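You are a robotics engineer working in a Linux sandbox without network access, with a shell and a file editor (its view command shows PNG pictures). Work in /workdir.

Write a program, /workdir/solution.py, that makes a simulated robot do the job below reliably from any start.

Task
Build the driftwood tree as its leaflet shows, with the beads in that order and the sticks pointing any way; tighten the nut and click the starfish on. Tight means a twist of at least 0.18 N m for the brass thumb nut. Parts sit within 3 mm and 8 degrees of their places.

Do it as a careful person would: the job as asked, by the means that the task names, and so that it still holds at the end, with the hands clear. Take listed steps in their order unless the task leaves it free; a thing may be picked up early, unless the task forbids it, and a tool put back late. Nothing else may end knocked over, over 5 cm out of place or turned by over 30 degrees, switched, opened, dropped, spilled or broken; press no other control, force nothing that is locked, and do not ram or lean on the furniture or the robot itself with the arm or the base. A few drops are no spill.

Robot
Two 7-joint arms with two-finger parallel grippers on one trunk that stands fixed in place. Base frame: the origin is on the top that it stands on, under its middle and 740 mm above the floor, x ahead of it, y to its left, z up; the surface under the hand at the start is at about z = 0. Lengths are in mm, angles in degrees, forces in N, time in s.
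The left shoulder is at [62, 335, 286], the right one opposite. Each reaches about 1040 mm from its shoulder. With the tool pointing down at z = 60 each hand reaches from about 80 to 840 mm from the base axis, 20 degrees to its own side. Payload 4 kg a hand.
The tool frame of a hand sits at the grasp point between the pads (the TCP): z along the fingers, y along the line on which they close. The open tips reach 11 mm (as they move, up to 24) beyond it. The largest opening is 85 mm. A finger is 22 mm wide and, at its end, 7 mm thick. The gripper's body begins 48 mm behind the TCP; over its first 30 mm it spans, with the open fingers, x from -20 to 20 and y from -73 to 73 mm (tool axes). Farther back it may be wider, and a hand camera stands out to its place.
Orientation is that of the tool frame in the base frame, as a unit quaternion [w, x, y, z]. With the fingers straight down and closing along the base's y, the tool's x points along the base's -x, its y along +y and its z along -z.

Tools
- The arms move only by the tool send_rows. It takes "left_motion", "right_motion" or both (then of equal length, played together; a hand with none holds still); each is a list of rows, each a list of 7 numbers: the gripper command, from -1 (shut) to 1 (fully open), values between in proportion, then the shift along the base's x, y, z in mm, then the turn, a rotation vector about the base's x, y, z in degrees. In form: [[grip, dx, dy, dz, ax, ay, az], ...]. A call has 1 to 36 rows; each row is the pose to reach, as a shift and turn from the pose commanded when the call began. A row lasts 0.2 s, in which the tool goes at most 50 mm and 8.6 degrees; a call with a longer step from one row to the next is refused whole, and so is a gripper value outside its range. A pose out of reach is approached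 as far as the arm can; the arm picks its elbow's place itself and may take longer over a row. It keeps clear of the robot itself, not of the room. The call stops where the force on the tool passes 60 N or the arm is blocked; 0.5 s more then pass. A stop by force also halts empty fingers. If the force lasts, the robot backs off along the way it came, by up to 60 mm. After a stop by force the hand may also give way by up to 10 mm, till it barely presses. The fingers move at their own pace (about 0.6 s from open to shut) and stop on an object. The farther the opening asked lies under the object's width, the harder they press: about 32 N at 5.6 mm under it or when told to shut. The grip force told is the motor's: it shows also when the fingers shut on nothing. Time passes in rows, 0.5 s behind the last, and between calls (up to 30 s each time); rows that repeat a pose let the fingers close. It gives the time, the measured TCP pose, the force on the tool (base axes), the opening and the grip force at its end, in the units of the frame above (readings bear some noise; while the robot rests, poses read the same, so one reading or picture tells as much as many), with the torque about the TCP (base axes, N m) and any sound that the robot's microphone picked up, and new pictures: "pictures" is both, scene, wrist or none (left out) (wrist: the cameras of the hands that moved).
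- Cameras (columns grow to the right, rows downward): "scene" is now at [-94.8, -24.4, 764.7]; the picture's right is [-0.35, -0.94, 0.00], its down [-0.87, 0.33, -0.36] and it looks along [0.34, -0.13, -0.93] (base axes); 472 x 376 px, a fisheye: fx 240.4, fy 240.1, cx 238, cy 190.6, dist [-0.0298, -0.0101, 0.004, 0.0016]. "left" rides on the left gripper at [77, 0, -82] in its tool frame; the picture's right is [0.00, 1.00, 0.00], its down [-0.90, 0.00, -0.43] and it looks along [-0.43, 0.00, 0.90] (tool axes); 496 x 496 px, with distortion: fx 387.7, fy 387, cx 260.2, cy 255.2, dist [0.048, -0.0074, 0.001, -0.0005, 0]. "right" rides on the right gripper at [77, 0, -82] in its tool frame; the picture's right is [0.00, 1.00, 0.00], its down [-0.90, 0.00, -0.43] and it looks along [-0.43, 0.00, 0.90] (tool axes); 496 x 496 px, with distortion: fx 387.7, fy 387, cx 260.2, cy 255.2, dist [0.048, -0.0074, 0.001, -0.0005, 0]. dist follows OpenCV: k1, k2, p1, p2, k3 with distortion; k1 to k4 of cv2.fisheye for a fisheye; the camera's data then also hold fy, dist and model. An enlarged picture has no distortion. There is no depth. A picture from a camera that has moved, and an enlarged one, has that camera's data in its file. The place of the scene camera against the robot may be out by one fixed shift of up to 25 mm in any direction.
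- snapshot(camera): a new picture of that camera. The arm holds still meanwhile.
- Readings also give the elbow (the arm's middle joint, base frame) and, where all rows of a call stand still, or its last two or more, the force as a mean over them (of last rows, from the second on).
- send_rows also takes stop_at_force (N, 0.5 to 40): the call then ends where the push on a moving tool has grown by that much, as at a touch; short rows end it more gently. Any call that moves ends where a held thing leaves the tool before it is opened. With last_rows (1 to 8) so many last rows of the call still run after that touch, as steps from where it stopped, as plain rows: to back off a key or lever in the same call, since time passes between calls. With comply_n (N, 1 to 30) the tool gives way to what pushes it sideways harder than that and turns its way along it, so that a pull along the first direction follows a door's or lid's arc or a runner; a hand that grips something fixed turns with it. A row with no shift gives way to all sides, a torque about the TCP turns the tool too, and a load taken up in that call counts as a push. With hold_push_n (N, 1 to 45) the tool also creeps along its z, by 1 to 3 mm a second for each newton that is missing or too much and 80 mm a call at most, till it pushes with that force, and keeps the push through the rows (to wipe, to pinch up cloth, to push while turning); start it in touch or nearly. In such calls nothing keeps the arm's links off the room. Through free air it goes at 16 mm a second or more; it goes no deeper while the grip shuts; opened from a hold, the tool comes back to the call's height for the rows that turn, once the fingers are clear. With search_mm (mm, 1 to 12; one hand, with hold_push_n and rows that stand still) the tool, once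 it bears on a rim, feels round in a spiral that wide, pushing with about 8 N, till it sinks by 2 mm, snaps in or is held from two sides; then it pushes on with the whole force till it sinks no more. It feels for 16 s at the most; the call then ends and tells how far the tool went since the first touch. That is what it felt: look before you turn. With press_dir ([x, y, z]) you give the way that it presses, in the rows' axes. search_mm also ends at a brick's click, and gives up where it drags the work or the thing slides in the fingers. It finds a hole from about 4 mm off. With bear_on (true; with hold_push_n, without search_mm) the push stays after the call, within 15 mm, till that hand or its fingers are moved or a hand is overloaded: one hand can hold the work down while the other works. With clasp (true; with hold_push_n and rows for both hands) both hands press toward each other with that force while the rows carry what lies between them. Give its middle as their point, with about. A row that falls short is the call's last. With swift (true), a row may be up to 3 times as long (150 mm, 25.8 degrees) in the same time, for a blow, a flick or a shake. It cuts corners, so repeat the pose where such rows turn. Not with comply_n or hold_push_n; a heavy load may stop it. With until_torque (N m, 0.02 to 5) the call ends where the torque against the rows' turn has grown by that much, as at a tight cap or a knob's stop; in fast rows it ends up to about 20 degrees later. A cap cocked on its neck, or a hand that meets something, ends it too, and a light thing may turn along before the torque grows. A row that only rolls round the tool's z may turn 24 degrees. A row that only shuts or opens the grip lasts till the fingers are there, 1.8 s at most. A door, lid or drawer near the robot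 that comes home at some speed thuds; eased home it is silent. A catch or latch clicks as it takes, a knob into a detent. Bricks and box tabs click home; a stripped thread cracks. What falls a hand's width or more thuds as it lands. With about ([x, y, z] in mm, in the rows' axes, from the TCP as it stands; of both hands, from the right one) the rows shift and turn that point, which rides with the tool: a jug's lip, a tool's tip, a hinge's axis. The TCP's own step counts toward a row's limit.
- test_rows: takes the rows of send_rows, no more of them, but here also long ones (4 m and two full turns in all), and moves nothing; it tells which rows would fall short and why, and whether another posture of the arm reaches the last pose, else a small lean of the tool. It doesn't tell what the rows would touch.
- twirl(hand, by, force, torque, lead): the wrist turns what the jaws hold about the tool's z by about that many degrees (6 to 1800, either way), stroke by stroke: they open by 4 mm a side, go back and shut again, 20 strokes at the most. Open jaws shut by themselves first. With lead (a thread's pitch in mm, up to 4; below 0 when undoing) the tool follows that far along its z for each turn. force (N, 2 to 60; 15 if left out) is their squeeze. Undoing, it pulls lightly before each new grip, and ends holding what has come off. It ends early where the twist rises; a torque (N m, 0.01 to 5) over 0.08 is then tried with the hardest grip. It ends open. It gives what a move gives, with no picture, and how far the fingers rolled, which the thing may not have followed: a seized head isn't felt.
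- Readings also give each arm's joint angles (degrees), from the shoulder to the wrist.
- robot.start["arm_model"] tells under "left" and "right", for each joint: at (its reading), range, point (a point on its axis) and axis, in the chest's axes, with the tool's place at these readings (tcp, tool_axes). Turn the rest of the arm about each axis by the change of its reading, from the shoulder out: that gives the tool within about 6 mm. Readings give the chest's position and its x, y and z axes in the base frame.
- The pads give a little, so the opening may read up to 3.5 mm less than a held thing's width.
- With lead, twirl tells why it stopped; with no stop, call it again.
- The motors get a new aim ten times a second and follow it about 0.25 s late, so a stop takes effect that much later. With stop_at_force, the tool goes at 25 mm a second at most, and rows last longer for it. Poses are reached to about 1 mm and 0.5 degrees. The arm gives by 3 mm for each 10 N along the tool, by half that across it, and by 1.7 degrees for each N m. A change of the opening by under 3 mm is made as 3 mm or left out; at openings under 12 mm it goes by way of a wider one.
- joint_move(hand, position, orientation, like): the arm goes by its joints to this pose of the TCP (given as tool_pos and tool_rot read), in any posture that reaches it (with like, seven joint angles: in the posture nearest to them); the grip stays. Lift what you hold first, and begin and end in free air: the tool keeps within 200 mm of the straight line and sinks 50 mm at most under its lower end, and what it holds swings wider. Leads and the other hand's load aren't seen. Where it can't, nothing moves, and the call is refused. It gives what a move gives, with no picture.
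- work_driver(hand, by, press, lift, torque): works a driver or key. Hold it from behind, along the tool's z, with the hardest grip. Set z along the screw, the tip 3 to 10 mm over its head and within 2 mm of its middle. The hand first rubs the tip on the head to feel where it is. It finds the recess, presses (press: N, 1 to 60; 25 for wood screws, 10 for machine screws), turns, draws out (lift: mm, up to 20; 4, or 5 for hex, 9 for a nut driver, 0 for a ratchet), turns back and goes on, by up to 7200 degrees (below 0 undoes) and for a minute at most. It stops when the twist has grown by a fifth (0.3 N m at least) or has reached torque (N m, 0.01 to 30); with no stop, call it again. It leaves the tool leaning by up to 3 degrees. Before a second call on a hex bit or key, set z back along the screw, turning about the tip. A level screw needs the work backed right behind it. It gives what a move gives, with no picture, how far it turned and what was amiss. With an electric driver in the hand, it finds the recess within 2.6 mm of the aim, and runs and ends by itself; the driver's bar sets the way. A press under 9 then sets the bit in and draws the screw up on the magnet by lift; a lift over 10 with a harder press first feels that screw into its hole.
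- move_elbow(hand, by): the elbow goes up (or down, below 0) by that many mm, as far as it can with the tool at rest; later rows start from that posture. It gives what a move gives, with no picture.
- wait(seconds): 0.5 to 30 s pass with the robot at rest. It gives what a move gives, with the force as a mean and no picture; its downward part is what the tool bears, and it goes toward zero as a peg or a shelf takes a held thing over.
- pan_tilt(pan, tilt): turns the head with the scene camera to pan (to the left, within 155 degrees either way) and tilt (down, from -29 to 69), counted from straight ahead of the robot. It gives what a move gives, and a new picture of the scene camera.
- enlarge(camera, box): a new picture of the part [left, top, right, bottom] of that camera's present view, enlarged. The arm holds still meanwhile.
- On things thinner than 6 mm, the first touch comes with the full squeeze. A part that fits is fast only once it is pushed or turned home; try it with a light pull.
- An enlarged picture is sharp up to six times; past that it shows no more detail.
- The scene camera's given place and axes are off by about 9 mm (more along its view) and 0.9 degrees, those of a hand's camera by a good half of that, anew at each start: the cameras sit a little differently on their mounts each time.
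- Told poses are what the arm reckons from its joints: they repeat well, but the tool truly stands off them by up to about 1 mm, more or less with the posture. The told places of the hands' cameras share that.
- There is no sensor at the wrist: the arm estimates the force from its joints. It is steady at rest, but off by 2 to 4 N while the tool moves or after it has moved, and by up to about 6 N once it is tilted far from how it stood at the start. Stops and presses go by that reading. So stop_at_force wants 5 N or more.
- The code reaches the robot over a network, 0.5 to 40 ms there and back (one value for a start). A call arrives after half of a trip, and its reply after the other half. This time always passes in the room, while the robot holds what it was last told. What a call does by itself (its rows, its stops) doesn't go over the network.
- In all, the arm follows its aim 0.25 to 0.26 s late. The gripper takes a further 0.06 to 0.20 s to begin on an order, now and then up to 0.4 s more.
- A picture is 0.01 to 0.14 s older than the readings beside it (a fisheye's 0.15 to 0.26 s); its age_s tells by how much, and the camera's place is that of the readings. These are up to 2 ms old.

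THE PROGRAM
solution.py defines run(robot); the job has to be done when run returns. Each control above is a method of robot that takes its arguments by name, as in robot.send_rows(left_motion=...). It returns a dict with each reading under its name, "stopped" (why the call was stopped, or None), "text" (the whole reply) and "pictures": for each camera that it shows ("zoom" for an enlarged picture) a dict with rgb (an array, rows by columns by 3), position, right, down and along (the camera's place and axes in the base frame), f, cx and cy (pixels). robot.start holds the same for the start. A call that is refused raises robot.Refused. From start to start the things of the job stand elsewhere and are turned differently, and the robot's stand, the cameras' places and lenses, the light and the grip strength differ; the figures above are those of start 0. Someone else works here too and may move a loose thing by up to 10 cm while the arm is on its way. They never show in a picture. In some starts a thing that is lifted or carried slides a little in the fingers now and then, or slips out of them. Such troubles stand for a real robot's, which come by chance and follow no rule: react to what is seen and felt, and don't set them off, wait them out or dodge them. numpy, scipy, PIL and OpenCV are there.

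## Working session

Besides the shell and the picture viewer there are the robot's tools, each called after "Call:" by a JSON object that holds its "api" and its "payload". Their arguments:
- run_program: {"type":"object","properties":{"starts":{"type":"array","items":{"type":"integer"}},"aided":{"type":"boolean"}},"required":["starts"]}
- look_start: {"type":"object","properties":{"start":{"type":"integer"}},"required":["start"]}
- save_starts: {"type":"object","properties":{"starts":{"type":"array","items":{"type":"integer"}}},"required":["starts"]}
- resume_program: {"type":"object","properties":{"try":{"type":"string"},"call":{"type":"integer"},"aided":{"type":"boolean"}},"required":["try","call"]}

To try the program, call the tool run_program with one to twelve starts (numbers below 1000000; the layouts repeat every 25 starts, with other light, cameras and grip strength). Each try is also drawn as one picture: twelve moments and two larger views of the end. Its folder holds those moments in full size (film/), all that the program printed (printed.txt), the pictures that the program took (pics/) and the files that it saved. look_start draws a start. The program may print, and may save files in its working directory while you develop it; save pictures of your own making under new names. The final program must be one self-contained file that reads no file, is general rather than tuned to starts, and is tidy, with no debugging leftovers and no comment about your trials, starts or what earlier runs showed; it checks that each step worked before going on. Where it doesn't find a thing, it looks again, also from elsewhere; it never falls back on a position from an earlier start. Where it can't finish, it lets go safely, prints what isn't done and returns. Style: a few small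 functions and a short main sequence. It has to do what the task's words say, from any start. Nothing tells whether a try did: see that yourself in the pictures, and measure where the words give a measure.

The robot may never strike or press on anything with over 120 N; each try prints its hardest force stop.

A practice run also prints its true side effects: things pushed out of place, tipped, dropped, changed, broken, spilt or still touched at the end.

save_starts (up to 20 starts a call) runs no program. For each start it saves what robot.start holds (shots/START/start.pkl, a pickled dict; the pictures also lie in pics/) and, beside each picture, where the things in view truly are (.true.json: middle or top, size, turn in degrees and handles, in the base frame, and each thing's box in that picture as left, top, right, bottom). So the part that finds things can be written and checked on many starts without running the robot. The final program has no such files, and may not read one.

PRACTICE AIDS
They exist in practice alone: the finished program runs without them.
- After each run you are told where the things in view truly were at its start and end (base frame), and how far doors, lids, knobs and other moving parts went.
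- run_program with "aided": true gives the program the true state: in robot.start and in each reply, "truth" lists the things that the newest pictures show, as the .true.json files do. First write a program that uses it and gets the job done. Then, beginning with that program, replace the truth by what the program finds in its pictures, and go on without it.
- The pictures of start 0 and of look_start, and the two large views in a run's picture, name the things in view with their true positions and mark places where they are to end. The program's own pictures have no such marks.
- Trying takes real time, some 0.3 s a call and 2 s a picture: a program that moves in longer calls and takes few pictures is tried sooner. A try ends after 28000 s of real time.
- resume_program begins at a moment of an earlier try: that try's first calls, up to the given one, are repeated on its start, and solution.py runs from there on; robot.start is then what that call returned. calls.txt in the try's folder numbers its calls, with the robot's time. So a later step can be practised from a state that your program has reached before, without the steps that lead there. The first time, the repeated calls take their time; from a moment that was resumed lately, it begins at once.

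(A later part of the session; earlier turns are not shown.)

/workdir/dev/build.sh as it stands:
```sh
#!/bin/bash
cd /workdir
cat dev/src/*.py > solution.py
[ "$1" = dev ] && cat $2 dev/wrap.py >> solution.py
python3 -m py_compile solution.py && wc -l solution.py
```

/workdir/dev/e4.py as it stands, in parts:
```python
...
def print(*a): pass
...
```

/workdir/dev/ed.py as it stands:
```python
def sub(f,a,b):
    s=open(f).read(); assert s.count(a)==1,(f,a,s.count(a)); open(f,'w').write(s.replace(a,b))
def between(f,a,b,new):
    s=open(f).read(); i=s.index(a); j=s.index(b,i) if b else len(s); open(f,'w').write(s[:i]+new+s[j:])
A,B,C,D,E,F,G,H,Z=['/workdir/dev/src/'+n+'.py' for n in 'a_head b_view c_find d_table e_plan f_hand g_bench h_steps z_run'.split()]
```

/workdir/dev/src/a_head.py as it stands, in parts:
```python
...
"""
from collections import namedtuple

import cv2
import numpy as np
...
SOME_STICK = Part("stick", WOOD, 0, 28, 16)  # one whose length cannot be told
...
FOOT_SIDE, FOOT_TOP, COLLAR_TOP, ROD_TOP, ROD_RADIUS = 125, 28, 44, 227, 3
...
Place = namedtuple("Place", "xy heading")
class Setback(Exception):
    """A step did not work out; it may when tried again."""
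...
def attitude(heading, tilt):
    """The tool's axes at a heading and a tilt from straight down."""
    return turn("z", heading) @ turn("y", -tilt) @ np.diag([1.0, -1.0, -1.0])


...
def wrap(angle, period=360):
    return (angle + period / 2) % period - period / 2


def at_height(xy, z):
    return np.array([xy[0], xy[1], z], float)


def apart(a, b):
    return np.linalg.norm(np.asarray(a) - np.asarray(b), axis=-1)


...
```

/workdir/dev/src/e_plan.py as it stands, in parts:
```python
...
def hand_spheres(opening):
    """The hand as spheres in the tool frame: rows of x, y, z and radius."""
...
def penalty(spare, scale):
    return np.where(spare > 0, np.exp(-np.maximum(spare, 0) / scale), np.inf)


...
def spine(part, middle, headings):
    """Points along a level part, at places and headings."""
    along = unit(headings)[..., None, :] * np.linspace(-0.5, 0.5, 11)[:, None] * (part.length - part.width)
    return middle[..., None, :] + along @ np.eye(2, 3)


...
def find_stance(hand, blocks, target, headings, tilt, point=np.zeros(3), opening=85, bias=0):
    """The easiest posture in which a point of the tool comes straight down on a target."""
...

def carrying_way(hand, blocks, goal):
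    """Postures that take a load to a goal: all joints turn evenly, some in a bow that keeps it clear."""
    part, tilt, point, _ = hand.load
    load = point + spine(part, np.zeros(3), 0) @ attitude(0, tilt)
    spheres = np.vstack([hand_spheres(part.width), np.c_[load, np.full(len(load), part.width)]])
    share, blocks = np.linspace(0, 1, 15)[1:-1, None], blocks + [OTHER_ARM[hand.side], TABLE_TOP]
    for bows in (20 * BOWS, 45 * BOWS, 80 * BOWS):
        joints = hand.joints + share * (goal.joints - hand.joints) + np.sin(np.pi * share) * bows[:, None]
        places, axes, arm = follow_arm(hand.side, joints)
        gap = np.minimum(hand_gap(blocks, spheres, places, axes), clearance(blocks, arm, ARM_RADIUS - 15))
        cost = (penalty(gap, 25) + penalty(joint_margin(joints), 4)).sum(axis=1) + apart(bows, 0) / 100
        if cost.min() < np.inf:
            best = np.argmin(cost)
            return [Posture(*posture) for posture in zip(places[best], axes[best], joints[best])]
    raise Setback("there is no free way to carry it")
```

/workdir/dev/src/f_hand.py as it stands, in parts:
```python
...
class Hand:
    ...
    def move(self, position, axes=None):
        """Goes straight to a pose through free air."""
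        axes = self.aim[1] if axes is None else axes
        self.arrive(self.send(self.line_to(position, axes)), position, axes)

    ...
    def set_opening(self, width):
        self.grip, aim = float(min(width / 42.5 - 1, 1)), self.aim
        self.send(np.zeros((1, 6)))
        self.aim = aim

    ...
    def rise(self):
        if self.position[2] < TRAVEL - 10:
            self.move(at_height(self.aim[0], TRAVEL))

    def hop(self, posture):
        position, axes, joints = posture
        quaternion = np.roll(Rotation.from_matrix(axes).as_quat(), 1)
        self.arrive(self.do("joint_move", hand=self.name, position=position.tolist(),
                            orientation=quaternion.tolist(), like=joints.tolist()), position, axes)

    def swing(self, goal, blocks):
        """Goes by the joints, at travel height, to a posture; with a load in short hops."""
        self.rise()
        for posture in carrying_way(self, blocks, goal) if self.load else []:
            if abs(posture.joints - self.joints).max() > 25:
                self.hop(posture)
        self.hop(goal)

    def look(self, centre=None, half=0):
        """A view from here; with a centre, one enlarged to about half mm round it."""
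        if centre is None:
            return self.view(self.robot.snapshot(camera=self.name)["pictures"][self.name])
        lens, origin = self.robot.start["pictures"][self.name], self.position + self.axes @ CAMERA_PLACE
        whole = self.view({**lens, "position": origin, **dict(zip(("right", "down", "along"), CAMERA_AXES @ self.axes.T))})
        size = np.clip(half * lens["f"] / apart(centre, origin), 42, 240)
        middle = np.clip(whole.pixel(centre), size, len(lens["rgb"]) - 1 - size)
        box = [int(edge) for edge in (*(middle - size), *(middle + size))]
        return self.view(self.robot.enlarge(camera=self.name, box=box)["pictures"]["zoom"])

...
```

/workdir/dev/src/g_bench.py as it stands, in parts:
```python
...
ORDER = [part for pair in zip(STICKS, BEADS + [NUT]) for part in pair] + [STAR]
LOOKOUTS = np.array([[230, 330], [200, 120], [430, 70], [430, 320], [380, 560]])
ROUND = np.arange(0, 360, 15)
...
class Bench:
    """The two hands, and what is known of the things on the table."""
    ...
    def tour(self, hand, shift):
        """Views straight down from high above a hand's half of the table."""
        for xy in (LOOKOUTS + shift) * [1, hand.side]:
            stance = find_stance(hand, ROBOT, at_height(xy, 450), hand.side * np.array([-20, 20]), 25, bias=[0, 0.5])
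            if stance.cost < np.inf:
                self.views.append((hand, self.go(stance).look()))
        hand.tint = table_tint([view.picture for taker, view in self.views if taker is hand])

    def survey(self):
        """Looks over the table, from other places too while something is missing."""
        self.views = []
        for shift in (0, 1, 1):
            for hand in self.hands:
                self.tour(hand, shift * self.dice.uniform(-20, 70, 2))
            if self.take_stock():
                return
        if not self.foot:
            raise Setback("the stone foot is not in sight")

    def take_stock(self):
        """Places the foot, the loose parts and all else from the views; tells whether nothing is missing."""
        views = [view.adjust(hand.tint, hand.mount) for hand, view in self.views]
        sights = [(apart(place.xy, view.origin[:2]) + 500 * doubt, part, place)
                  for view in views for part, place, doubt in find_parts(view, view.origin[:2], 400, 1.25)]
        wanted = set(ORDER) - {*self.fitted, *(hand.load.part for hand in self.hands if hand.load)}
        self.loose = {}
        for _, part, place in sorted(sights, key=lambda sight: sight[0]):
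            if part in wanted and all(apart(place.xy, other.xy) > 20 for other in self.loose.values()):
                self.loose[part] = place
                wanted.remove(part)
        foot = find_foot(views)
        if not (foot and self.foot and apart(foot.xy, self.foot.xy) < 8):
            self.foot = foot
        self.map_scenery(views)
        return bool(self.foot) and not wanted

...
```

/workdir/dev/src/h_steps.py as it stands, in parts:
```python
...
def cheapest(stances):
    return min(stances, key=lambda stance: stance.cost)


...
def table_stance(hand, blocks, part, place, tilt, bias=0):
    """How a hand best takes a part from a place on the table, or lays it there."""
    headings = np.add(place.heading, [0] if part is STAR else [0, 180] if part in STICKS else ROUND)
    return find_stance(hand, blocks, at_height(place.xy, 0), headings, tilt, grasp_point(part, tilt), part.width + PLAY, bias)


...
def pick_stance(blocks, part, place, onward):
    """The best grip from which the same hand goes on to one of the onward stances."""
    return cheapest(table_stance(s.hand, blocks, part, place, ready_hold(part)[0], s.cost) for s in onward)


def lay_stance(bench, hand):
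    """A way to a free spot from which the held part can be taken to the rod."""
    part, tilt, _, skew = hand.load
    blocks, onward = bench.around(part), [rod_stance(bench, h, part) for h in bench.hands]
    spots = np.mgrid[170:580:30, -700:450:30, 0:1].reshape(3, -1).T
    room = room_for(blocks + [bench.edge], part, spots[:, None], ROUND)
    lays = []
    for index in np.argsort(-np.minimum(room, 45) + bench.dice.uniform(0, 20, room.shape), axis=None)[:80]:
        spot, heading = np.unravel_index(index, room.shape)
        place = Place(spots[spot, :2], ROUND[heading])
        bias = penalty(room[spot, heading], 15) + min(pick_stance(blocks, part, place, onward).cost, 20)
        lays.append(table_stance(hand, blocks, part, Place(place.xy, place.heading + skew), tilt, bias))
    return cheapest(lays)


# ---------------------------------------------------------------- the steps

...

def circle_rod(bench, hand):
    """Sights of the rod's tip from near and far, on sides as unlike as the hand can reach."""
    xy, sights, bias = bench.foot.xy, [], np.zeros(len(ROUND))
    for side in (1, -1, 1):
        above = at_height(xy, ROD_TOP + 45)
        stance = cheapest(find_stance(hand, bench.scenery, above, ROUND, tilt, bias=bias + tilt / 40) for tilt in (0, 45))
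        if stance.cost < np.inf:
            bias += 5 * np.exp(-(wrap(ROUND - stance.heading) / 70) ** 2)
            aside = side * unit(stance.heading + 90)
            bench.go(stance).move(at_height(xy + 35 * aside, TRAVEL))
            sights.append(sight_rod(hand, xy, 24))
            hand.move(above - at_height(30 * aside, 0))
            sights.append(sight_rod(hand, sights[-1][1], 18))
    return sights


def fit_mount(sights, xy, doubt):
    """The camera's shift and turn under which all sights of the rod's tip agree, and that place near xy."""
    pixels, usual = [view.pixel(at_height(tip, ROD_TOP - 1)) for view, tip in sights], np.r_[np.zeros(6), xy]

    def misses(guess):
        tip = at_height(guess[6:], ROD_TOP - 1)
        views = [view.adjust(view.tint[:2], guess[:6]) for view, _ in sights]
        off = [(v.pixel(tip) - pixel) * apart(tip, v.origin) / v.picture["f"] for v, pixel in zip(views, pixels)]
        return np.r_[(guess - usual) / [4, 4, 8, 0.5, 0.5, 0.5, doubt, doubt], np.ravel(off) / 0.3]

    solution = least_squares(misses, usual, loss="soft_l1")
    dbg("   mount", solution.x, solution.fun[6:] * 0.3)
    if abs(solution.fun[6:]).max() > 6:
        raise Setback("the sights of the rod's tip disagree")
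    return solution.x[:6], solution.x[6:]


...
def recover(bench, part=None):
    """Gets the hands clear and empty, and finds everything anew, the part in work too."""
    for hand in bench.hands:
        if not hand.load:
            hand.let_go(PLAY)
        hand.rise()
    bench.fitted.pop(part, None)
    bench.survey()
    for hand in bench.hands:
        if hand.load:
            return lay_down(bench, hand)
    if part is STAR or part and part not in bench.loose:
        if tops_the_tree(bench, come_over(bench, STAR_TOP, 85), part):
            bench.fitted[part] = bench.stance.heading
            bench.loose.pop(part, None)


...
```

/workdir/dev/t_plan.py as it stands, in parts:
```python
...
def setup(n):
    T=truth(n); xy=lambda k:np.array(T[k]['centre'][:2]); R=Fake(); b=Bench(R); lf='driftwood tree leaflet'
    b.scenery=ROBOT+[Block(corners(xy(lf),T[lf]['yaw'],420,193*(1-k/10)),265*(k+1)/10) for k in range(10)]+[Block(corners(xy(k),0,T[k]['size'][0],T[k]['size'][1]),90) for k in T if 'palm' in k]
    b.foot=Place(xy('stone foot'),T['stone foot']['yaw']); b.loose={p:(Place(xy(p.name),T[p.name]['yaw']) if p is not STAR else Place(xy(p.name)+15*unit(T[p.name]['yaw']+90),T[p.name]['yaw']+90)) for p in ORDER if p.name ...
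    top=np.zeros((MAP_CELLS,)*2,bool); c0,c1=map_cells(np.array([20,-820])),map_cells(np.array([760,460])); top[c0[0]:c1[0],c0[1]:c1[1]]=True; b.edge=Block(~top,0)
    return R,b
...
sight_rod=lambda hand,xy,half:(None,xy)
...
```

```bash
cd /workdir && PYTHONPATH=dev python3 - <<'P'
from ed import *
between(H,'def circle_rod','def fit_mount','''def circle_rod(bench, hand):
    """Sights of the rod's tip from far and near, on sides as unlike as the hand can reach."""
    xy, sights, bias = bench.foot.xy, [], np.zeros(len(ROUND))
    for aside in (32, -32, 32):
        stance = cheapest(find_stance(hand, bench.scenery, at_height(xy, ROD_TOP + 45), ROUND, tilt,
                                      np.array([0, aside, 0]), bias=bias + tilt / 40) for tilt in (0, 45))
        if stance.cost < 8:
            bias += 4 * np.exp(-(wrap(ROUND - stance.heading) / 70) ** 2)
            sights.append(sight_rod(bench.go(stance), xy, 24))
            hand.move(stance.position)
            sights.append(sight_rod(hand, sights[-1][1], 18))
    return sights


''')
sub(H,'if abs(solution.fun[6:]).max() > 6:','if abs(solution.fun[6:]).max() > 7:')
between(H,'    lays = []','\n\n# ----','''    lays = []
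    for index in np.argsort(-np.minimum(room, 45) + bench.dice.uniform(0, 25, room.shape), axis=None)[:500]:
        spot, heading = np.unravel_index(index, room.shape)
        place = Place(spots[spot, :2], ROUND[heading])
        bias = penalty(room[spot, heading], 15) + min(pick_stance(blocks, part, place, onward).cost, 50)
        lays.append(table_stance(hand, blocks, part, Place(place.xy, place.heading + skew), tilt, bias))
        if len(lays) > 80 and cheapest(lays).cost < cheapest(onward).cost + 4:
            break
    return cheapest(lays)
''')
sub(H,'''    bench.fitted.pop(part, None)
''','''    bench.fitted.pop(part, None)
    bench.loose.pop(part, None)
''')
between(F,'    def swing(self','    def look','''    def swing(self, goal, blocks):
        """Goes by the joints, at travel height, to a posture; in short hops with a load, or where it must."""
        self.rise()
        if not self.load:
            with suppress(Setback):
                return self.hop(goal)
        for posture in hopping_way(self, blocks, goal):
            if abs(posture.joints - self.joints).max() > 25:
                self.hop(posture)
        self.hop(goal)

''')
sub(A,'from collections import namedtuple\n','from collections import namedtuple\nfrom contextlib import suppress\n')
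between(E,'def carrying_way','    share, blocks','''def hopping_way(hand, blocks, goal):
    """Postures on the way to a goal: all joints turn evenly, some in a bow that keeps hand and load clear."""
    spheres = hand_spheres(hand.opening)
    if hand.load:
        part, tilt, point, _ = hand.load
        load = point + spine(part, np.zeros(3), 0) @ attitude(0, tilt)
        spheres = np.vstack([spheres, np.c_[load, np.full(len(load), part.width)]])
''')
sub(E,'raise Setback("there is no free way to carry it")','raise Setback("the arm finds no free way")')
sub(G,'''        for xy in (LOOKOUTS + shift) * [1, hand.side]:
''','''        if not hand.load:
            hand.set_opening(85)
        for xy in (LOOKOUTS + shift) * [1, hand.side]:
''')
sub(G,'uniform(-20, 70, 2)','uniform(-60, 80, 2)')
between(G,'        wanted = set(ORDER)','        foot = find_foot','''        found = {}
        for _, part, place in sorted(sights, key=lambda sight: sight[0]):
            if all(apart(place.xy, other.xy) > 20 for other in found.values()) and part is not SOME_STICK:
                found.setdefault(part, place)
        taken = {*self.fitted, *(hand.load.part for hand in self.hands if hand.load)}
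        self.loose.update((part, place) for part, place in found.items() if part not in taken)
''')
sub(G,'return bool(self.foot) and not wanted','return bool(self.foot) and {*self.loose, *taken} == set(ORDER)')
P
sed -i 's/^def dbg(\*a): _OUT.write(.*$/np.set_printoptions(suppress=True,linewidth=300)\n&/' dev/wrap.py
cat > /tmp/p.py <<'P'
import sys; sys.argv=['x']
exec(open('/workdir/dev/t_plan.py').read().split("if __name__")[0])
go0=Bench.go; log=[]
def go(s,st): log.append(st); return go0(s,st)
Bench.go=go
for n in (1,10,11,12,16,17,23):
    R,b=setup(n); out=[]
    for h in b.hands:
        log.clear(); circle_rod(b,h); out.append(' '.join('%d/%d:%.1f'%(s.heading,s.tilt,s.cost) for s in log))
    print(n,b.foot.xy,' | '.join(out))
P
python3 /tmp/p.py; dev/build.sh dev
```

```text
1 [173.  51.] 270/0:0.1 75/0:0.5 180/0:2.1 | 225/0:0.4 60/0:0.5 330/0:1.6
10 [ 319. -389.] 270/45:1.4 240/45:4.7 315/45:5.5 | 15/0:0.2 165/0:0.5 270/0:1.4
11 [207. -71.] 270/0:0.2 75/0:0.5 180/0:1.9 | 90/0:0.2 300/0:0.5 195/0:1.5
12 [ 194. -411.] 255/45:1.5 240/45:5.3 | 300/0:0.4 90/0:0.6 195/0:1.6
16 [ 195. -281.] 345/0:0.9 150/0:1.3 240/45:2.6 | 345/0:0.5 135/0:0.6 255/0:1.7
17 [ 398. -440.] 300/45:1.4 255/45:4.6 330/45:6.7 | 30/0:0.1 240/0:0.4 150/0:1.4
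23 [167. 106.] 255/0:0.2 60/0:0.5 150/0:1.9 | 150/0:0.4 15/0:0.6 285/0:1.3
1142 solution.py
```

```bash
cd /workdir; wc -l dev/src/*.py; ls
```

```text
   83 dev/src/a_head.py
  107 dev/src/b_view.py
  123 dev/src/c_find.py
   63 dev/src/d_table.py
  159 dev/src/e_plan.py
  112 dev/src/f_hand.py
  104 dev/src/g_bench.py
  315 dev/src/h_steps.py
   26 dev/src/z_run.py
 1092 total
__pycache__
dev
pics
runs
shots
solution.py
start0
```

```bash
cd /workdir; cat dev/src/a_head.py dev/src/b_view.py dev/src/c_find.py
```

```text
"""Builds the driftwood tree: sticks and beads down the rod, the nut tight, the starfish on top.

Lengths are in mm, angles in degrees, places in the base frame. A heading is the level direction
in which the hand camera stands off the fingers; a tilt leans the fingers that way.
"""
from collections import namedtuple
from contextlib import suppress

import cv2
import numpy as np
from scipy import ndimage
from scipy.optimize import least_squares
from scipy.spatial.transform import Rotation

# The kit. A tint is [log(red / green), log(blue / green)], less that of the table top.
Part = namedtuple("Part", "name tint length width height")
TABLE, WOOD, STONE, COLLAR = (0, 0), (0.24, -0.19), (0.22, -0.20), (0.30, -0.25)
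BRASS, CORAL = (0.43, -1.14), (0.70, -0.59)
STICKS = [Part(name + " stick", WOOD, length, 28, 16) for name, length in (
    ("longest", 225), ("long", 196), ("longish", 166),
    ("shortish", 133), ("short", 106), ("shortest", 75))]
SOME_STICK = Part("stick", WOOD, 0, 28, 16)  # one whose length cannot be told
BEADS = [Part(name + " bead", tint, 24, 24, 12) for name, tint in (
    ("green", (-0.41, -0.43)), ("blue", (-0.30, 0.44)), ("white", (0.13, -0.11)),
    ("brown", (0.64, -0.47)), ("teal", (-0.61, -0.08)))]
NUT = Part("nut", BRASS, 27, 27, 11)
STAR = Part("starfish", CORAL, 80, 35, 24)  # placed and gripped at the tips of its two legs
STAR_MIDDLE, STAR_MOUTH, STAR_LEAN = -16, np.array([18, 0, 12]), 97  # as it lies, from there along its heading
FOOT_SIDE, FOOT_TOP, COLLAR_TOP, ROD_TOP, ROD_RADIUS = 125, 28, 44, 227, 3
THREAD_START, STAR_TOP = 206, 278  # how far the nut slides down, and how high the starfish stands
LEAFLET_WIDTH, LEAFLET_DEPTH, LEAFLET_TOP = 420, 193, 265

UP = np.array([0.0, 0.0, 1.0])
Place = namedtuple("Place", "xy heading")


class Setback(Exception):
    """A step did not work out; it may when tried again."""


# ---------------------------------------------------------------- geometry

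def turn(axis, angle):
    """The rotation matrix about a base axis, or a stack of them."""
    vectors = np.outer(angle, np.eye(3)["xyz".index(axis)])
    return Rotation.from_rotvec(vectors, degrees=True).as_matrix().reshape(*np.shape(angle), 3, 3)


def attitude(heading, tilt):
    """The tool's axes at a heading and a tilt from straight down."""
    return turn("z", heading) @ turn("y", -tilt) @ np.diag([1.0, -1.0, -1.0])


def unit(heading):
    angle = np.radians(heading)
    return np.stack([np.cos(angle), np.sin(angle)], axis=-1)


def bearing(vector):
    return float(np.degrees(np.arctan2(vector[1], vector[0])))


def wrap(angle, period=360):
    return (angle + period / 2) % period - period / 2


def at_height(xy, z):
    return np.array([xy[0], xy[1], z], float)


def apart(a, b):
    return np.linalg.norm(np.asarray(a) - np.asarray(b), axis=-1)


def corners(xy, heading, length, width):
    along, across = unit(heading) * length / 2, unit(heading + 90) * width / 2
    return xy + np.array([along + across, along - across, -along - across, -along + across])


def finger_reach(opening):
    """How far the finger tips stand out beyond the TCP."""
    return np.sqrt(57 ** 2 - (opening / 2 - 6) ** 2) - 33


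# ---------------------------------------------------------------- pictures

def log_colours(rgb):
    """Per pixel: log(red / green), log(blue / green) and log brightness."""
    logs = np.log(cv2.GaussianBlur(rgb.astype(np.float32), (0, 0), 0.6) + 4)
    return np.dstack([logs[..., 0] - logs[..., 1], logs[..., 2] - logs[..., 1], logs.mean(axis=2)])


def table_tint(pictures):
    """The table's colour in one camera's pictures: it is the bluest large area."""
    tints = np.concatenate([log_colours(p["rgb"])[::4, ::4, :2].reshape(-1, 2) for p in pictures])
    blueness = tints[:, 1] - tints[:, 0]
    tint = np.median(tints[blueness > np.percentile(blueness, 80)], axis=0)
    for _ in range(3):
        tint = np.median(tints[apart(tints, tint) < 0.07], axis=0)
    return tint


class View:
    """A hand camera's picture with the tool's pose; mount is the camera's shift and turn."""

    def __init__(self, picture, pose, opening, tint=(0, 0), mount=np.zeros(6)):
        self.picture, self.pose, self.opening = picture, pose, opening
        self.adjust(tint, mount)

    def adjust(self, tint, mount):
        told = np.column_stack([self.picture[k] for k in ("right", "down", "along")])
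        self.origin = self.picture["position"] + told @ mount[:3]
        self.axes = told @ Rotation.from_rotvec(mount[3:], degrees=True).as_matrix()
        self.tint = np.float32([*tint, 0])
        return self

    def pixel(self, points):
        camera, local = self.picture, (points - self.origin) @ self.axes
        depth = np.maximum(local[..., 2], 1)
        x, y = np.clip(local[..., 0] / depth, -1.2, 1.2), np.clip(local[..., 1] / depth, -1.2, 1.2)
        k1, k2, p1, p2 = camera.get("dist", np.zeros(4))[:4]
        r2 = x * x + y * y
        gain = 1 + k1 * r2 + k2 * r2 * r2 + 2 * p1 * y + 2 * p2 * x
        return np.stack([camera["cx"] + camera["f"] * (x * gain + p2 * r2),
                         camera["cy"] + camera.get("fy", camera["f"]) * (y * gain + p1 * r2)], axis=-1)

    def slide(self, point, z):
        """The point at height z on the line of sight through the given one."""
        return self.origin + (point - self.origin) * (z - self.origin[2]) / (point[2] - self.origin[2])

    def behind_fingers(self, points):
        position, axes = self.pose
        eye, rays = (self.origin - position) @ axes, (points - self.origin) @ axes
        hidden = False
        for face in (12, -12):
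            hit = eye + rays * ((face - eye[0]) / np.minimum(rays[..., :1], -1e-3))
            hidden |= (hit[..., 2] < finger_reach(self.opening) + 4) & (abs(hit[..., 1]) > self.opening / 2 - 2)
        return hidden

    def colours(self, points):
        """Tint and brightness at a grid of points; NaN where the picture does not reach."""
        pixels = self.pixel(points).astype(np.float32)
        return cv2.remap(log_colours(self.picture["rgb"]) - self.tint, pixels, None, cv2.INTER_LINEAR,
                         borderValue=(np.nan,) * 3)


class Patch:
    """What a view shows of a level square, as if from straight above; rows run along x."""

    def __init__(self, view, centre, half, step, fingers=False):
        ticks = np.arange(-half, half + step / 2, step)
        self.view, self.step, self.z = view, step, centre[2]
        self.corner = centre[:2] + ticks[0]
        points = np.stack(np.meshgrid(ticks, ticks, [0], indexing="ij"), axis=-1)[:, :, 0] + centre
        self.colours = view.colours(points)
        self.seen = np.isfinite(self.colours[..., 0]) & (fingers | ~view.behind_fingers(points))
        self.colours[~self.seen] = np.nan
        self.tint, self.light = self.colours[..., :2], self.colours[..., 2]

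    def like(self, tint, tolerance):
        return apart(self.tint, tint) < tolerance

    def xy(self, cell):
        return self.corner + self.step * np.asarray(cell, float)

    def sample(self, layer, xy):
        cells = np.clip(np.rint((xy - self.corner) / self.step).astype(int), 0, len(layer) - 1)
        return layer[cells[..., 0], cells[..., 1]]

    def smooth(self, layer, sigma):
        return cv2.GaussianBlur(np.float32(layer), (0, 0), sigma / self.step)

    def offsets(self, half):
        """The level offsets of the cells of a template."""
        count = int(half / self.step)
        return np.moveaxis(np.mgrid[-count:count + 1, -count:count + 1], 0, -1) * self.step

    def peak(self, score):
        """Where a score is highest, to a fraction of a cell, and its value there."""
        row, column = np.unravel_index(np.argmax(score[1:-1, 1:-1]), np.subtract(score.shape, 2))
        near = score[row:row + 3, column:column + 3]
        nudge = [(a - c) / min(2 * (a - 2 * b + c), -1e-9) for a, b, c in (near[:, 1], near[1])]
        return self.xy(np.array([row, column]) + 1 + np.clip(nudge, -1, 1)), float(near[1, 1])


def template_score(layer, inside, outside):
    """At each cell: the layer's mean under one mask less its mean under the other."""
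    kernel = inside / inside.sum() - outside / outside.sum()
    return cv2.filter2D(np.float32(layer), -1, np.float32(kernel), borderType=cv2.BORDER_REPLICATE)


# ---------------------------------------------------------------- finding the parts

RING = unit(np.arange(0, 360, 30))


def dark_spots(patch):
    """Middles of spots of a hole's size that are darker than nearly all their rim."""
    light = patch.smooth(np.nan_to_num(patch.light), 1.2)
    rim = np.sort([ndimage.shift(light, -7.5 * way / patch.step, order=0) for way in RING], axis=0)
    contrast = np.where(patch.smooth(patch.seen, 2) > 0.98, rim[2] - light, 0)
    peaks = (contrast > 0.3) & (contrast == ndimage.maximum_filter(contrast, int(9 / patch.step)))
    for cell in np.argwhere(peaks):
        around = patch.xy(cell) + patch.offsets(5.5)
        shade = patch.sample(light, around)
        weight = np.clip((shade.min() + np.median(shade[0])) / 2 - shade, 0, 0.15) + 1e-9
        yield (around * weight[..., None]).sum(axis=(0, 1)) / weight.sum()


def measure_stick(patch, hole):
    """The heading of the stick round a hole, and the length that each end in sight gives."""
    headings, steps = np.arange(0, 360, 3), np.arange(8, 130.0)
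    rays = hole + unit(headings)[:, None] * steps[:, None]
    tints = patch.sample(patch.tint, rays)
    wood = ndimage.binary_closing(apart(tints, WOOD) < np.minimum(apart(tints, TABLE), 0.2), np.ones((1, 5)), border_value=1)
    runs = np.cumprod(wood, axis=1).sum(axis=1)
    spans = runs + np.roll(runs, len(runs) // 2) + 2 * steps[0]
    best = int(np.argmax(ndimage.gaussian_filter1d(spans.astype(float), 1, mode="wrap")))
    if spans[best] < 55 or not 20 < spans[(best + len(runs) // 4) % len(runs)] < 42:
        return None
    body = np.vstack([ray[:run] for ray, run in zip(rays, runs)]) - hole
    body = body[abs(body @ unit(headings[best] + 90)) < 20]
    heading = bearing(np.linalg.eigh(body.T @ body)[1][:, 1])
    ridge = hole + np.outer(np.r_[-28:-7, 8:29], unit(heading))
    flanks = ridge + np.multiply.outer([[-27, -22, -17], [17, 22, 27]], unit(heading + 90))[:, :, None]
    free = patch.sample(patch.like(TABLE, 0.14), flanks).any(axis=1).mean(axis=1)
    if free.min() < 0.6 or not np.std(patch.sample(patch.light, ridge)) < 0.22:
        return None
    ends = [best, (best + len(runs) // 2) % len(runs)]
    beyond = [hole + np.outer(runs[end] + steps[0] + [6, 10], unit(headings[end])) for end in ends]
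    clear = [patch.sample(patch.like(TABLE, 0.14), points).all() for points in beyond]
    return heading, 2 * (runs[ends][clear] + steps[0])


def tinted_like(part, tint):
    return apart(part.tint, tint) < 0.05 + 0.17 * np.hypot(*part.tint)


def name_part(patch, hole):
    """The part that a hole belongs to, its heading, and whether one end alone told its length."""
    rim = patch.sample(patch.colours, hole + 7.5 * RING)
    colour = np.median(rim, axis=0)
    tint, strength = colour[:2], np.hypot(*colour[:2])
    if not (apart(rim[:, :2], tint) < 0.08 + 0.2 * strength).sum() >= 9:
        return None
    stick = measure_stick(patch, hole) if apart(tint, WOOD) < 0.08 else None
    if stick:
        heading, lengths = stick
        fitting = [s for s in STICKS if len(lengths) and np.ptp(lengths) < 30 and abs(s.length - lengths.mean()) < 13]
        return (fitting + [SOME_STICK])[0], heading, len(lengths) < 2
    around = patch.sample(patch.colours, hole + np.vstack([radius * RING for radius in range(17, 30, 3)]))
    part, table = min(BEADS + [NUT], key=lambda p: apart(p.tint, tint)), apart(around[:, :2], TABLE) < 0.14
    alike = apart(around * [1, 1, 0.3], colour * [1, 1, 0.3]) < 0.05 + 0.4 * strength
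    joined = ~table & (alike | (apart(around[:, :2], CORAL) < 0.25))
    if table.mean() < 0.55 or joined.mean() > 0.09 or not tinted_like(part, tint):
        return None
    return (part, 0, False) if strength > 0.3 or colour[2] > np.median(around[table, 2]) + 0.25 else None


def find_star(patch):
    """The starfish's place, with the heading in which its socket points, if it is in sight."""
    labels, count = ndimage.label(ndimage.binary_fill_holes(patch.like(CORAL, 0.3)))
    brass = patch.xy(np.argwhere(patch.tint[..., 1] - 0.6 * patch.tint[..., 0] < -0.95)) if count else []
    for label in 1 + np.flatnonzero(abs(np.bincount(labels.ravel())[1:] * patch.step ** 2 - 1000) < 350):
        cells = patch.xy(np.argwhere(labels == label))
        middle = cells.mean(axis=0)
        spokes, socket = (cells - middle) @ [1, 1j], brass[abs(apart(brass, middle) - 28) < 12]
        arms = (spokes ** 5 / np.maximum(abs(spokes), 1) ** 3).sum() / (abs(spokes) ** 2).sum()
        if abs(arms) > 0.2 and len(socket) * patch.step ** 2 > 40:
            rough = bearing(np.median(socket, axis=0) - middle)
            heading = rough + wrap(np.degrees(np.angle(arms)) / 5 + 180 - rough, 72)
            return Place(middle - STAR_MIDDLE * unit(heading), heading)
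    return None


def find_parts(view, xy, half, step):
    """What lies on the table round xy: for each find the part, its place and whether it is in doubt."""
    patch = Patch(view, at_height(xy, 12), half, step)
    for hole in dark_spots(patch):
        named = name_part(patch, hole)
        if named:
            part, heading, doubt = named
            yield part, Place(view.slide(at_height(hole, patch.z), part.height - 1)[:2], heading), doubt
    star = find_star(patch)
    if star:
        yield STAR, star, False


def find_rod_tip(view, xy, half):
    """The middle of the rod's top near xy, or None: the round end of a brass bar of its width."""
    patch = Patch(view, at_height(xy, ROD_TOP - 1), half, 0.15, fingers=True)
    brassy = np.nan_to_num(np.clip((-patch.tint[..., 1] - 0.3) / 0.3, 0, 1))
    tail = view.slide(at_height(xy, ROD_TOP - 13), patch.z)[:2] - xy
    offsets = patch.offsets(12)
    along = offsets @ tail / (tail @ tail)
    off_axis = apart(offsets, np.clip(along, 0, 1)[..., None] * tail)
    edge, ahead = np.clip((ROD_RADIUS - off_axis) / patch.step + 0.5, 0, 1), along < 1
    rough, score = patch.peak(template_score(brassy, edge * ahead, (1 - edge) * ahead * (off_axis < 5)))
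    return rough if score > 0.5 else None



def find_rings(view, centre, radii):
    """The middle of round edges of these radii near a point at their height, or None."""
    patch = Patch(view, centre, max(radii) + 9, 0.15, fingers=True)
    along_x, along_y = np.gradient(patch.smooth(np.nan_to_num(patch.colours), 0.2), patch.step, axis=(0, 1))
    edges, offsets = ((along_x + 1j * along_y) ** 2).sum(axis=2), patch.offsets(max(radii) + 1) @ [1, 1j]
    edges /= abs(edges) + 0.15 ** 2
    weight = sum(np.exp(-((abs(offsets) - radius) / 0.25) ** 2) for radius in radii)
    kernel = weight * np.exp(2j * np.angle(offsets)) / weight.sum()
    xy, score = patch.peak(sum(cv2.filter2D(np.float32(side(edges)), -1, np.float32(side(kernel)))
                               for side in (np.real, np.imag)))
    return xy if score > 0.35 else None
```

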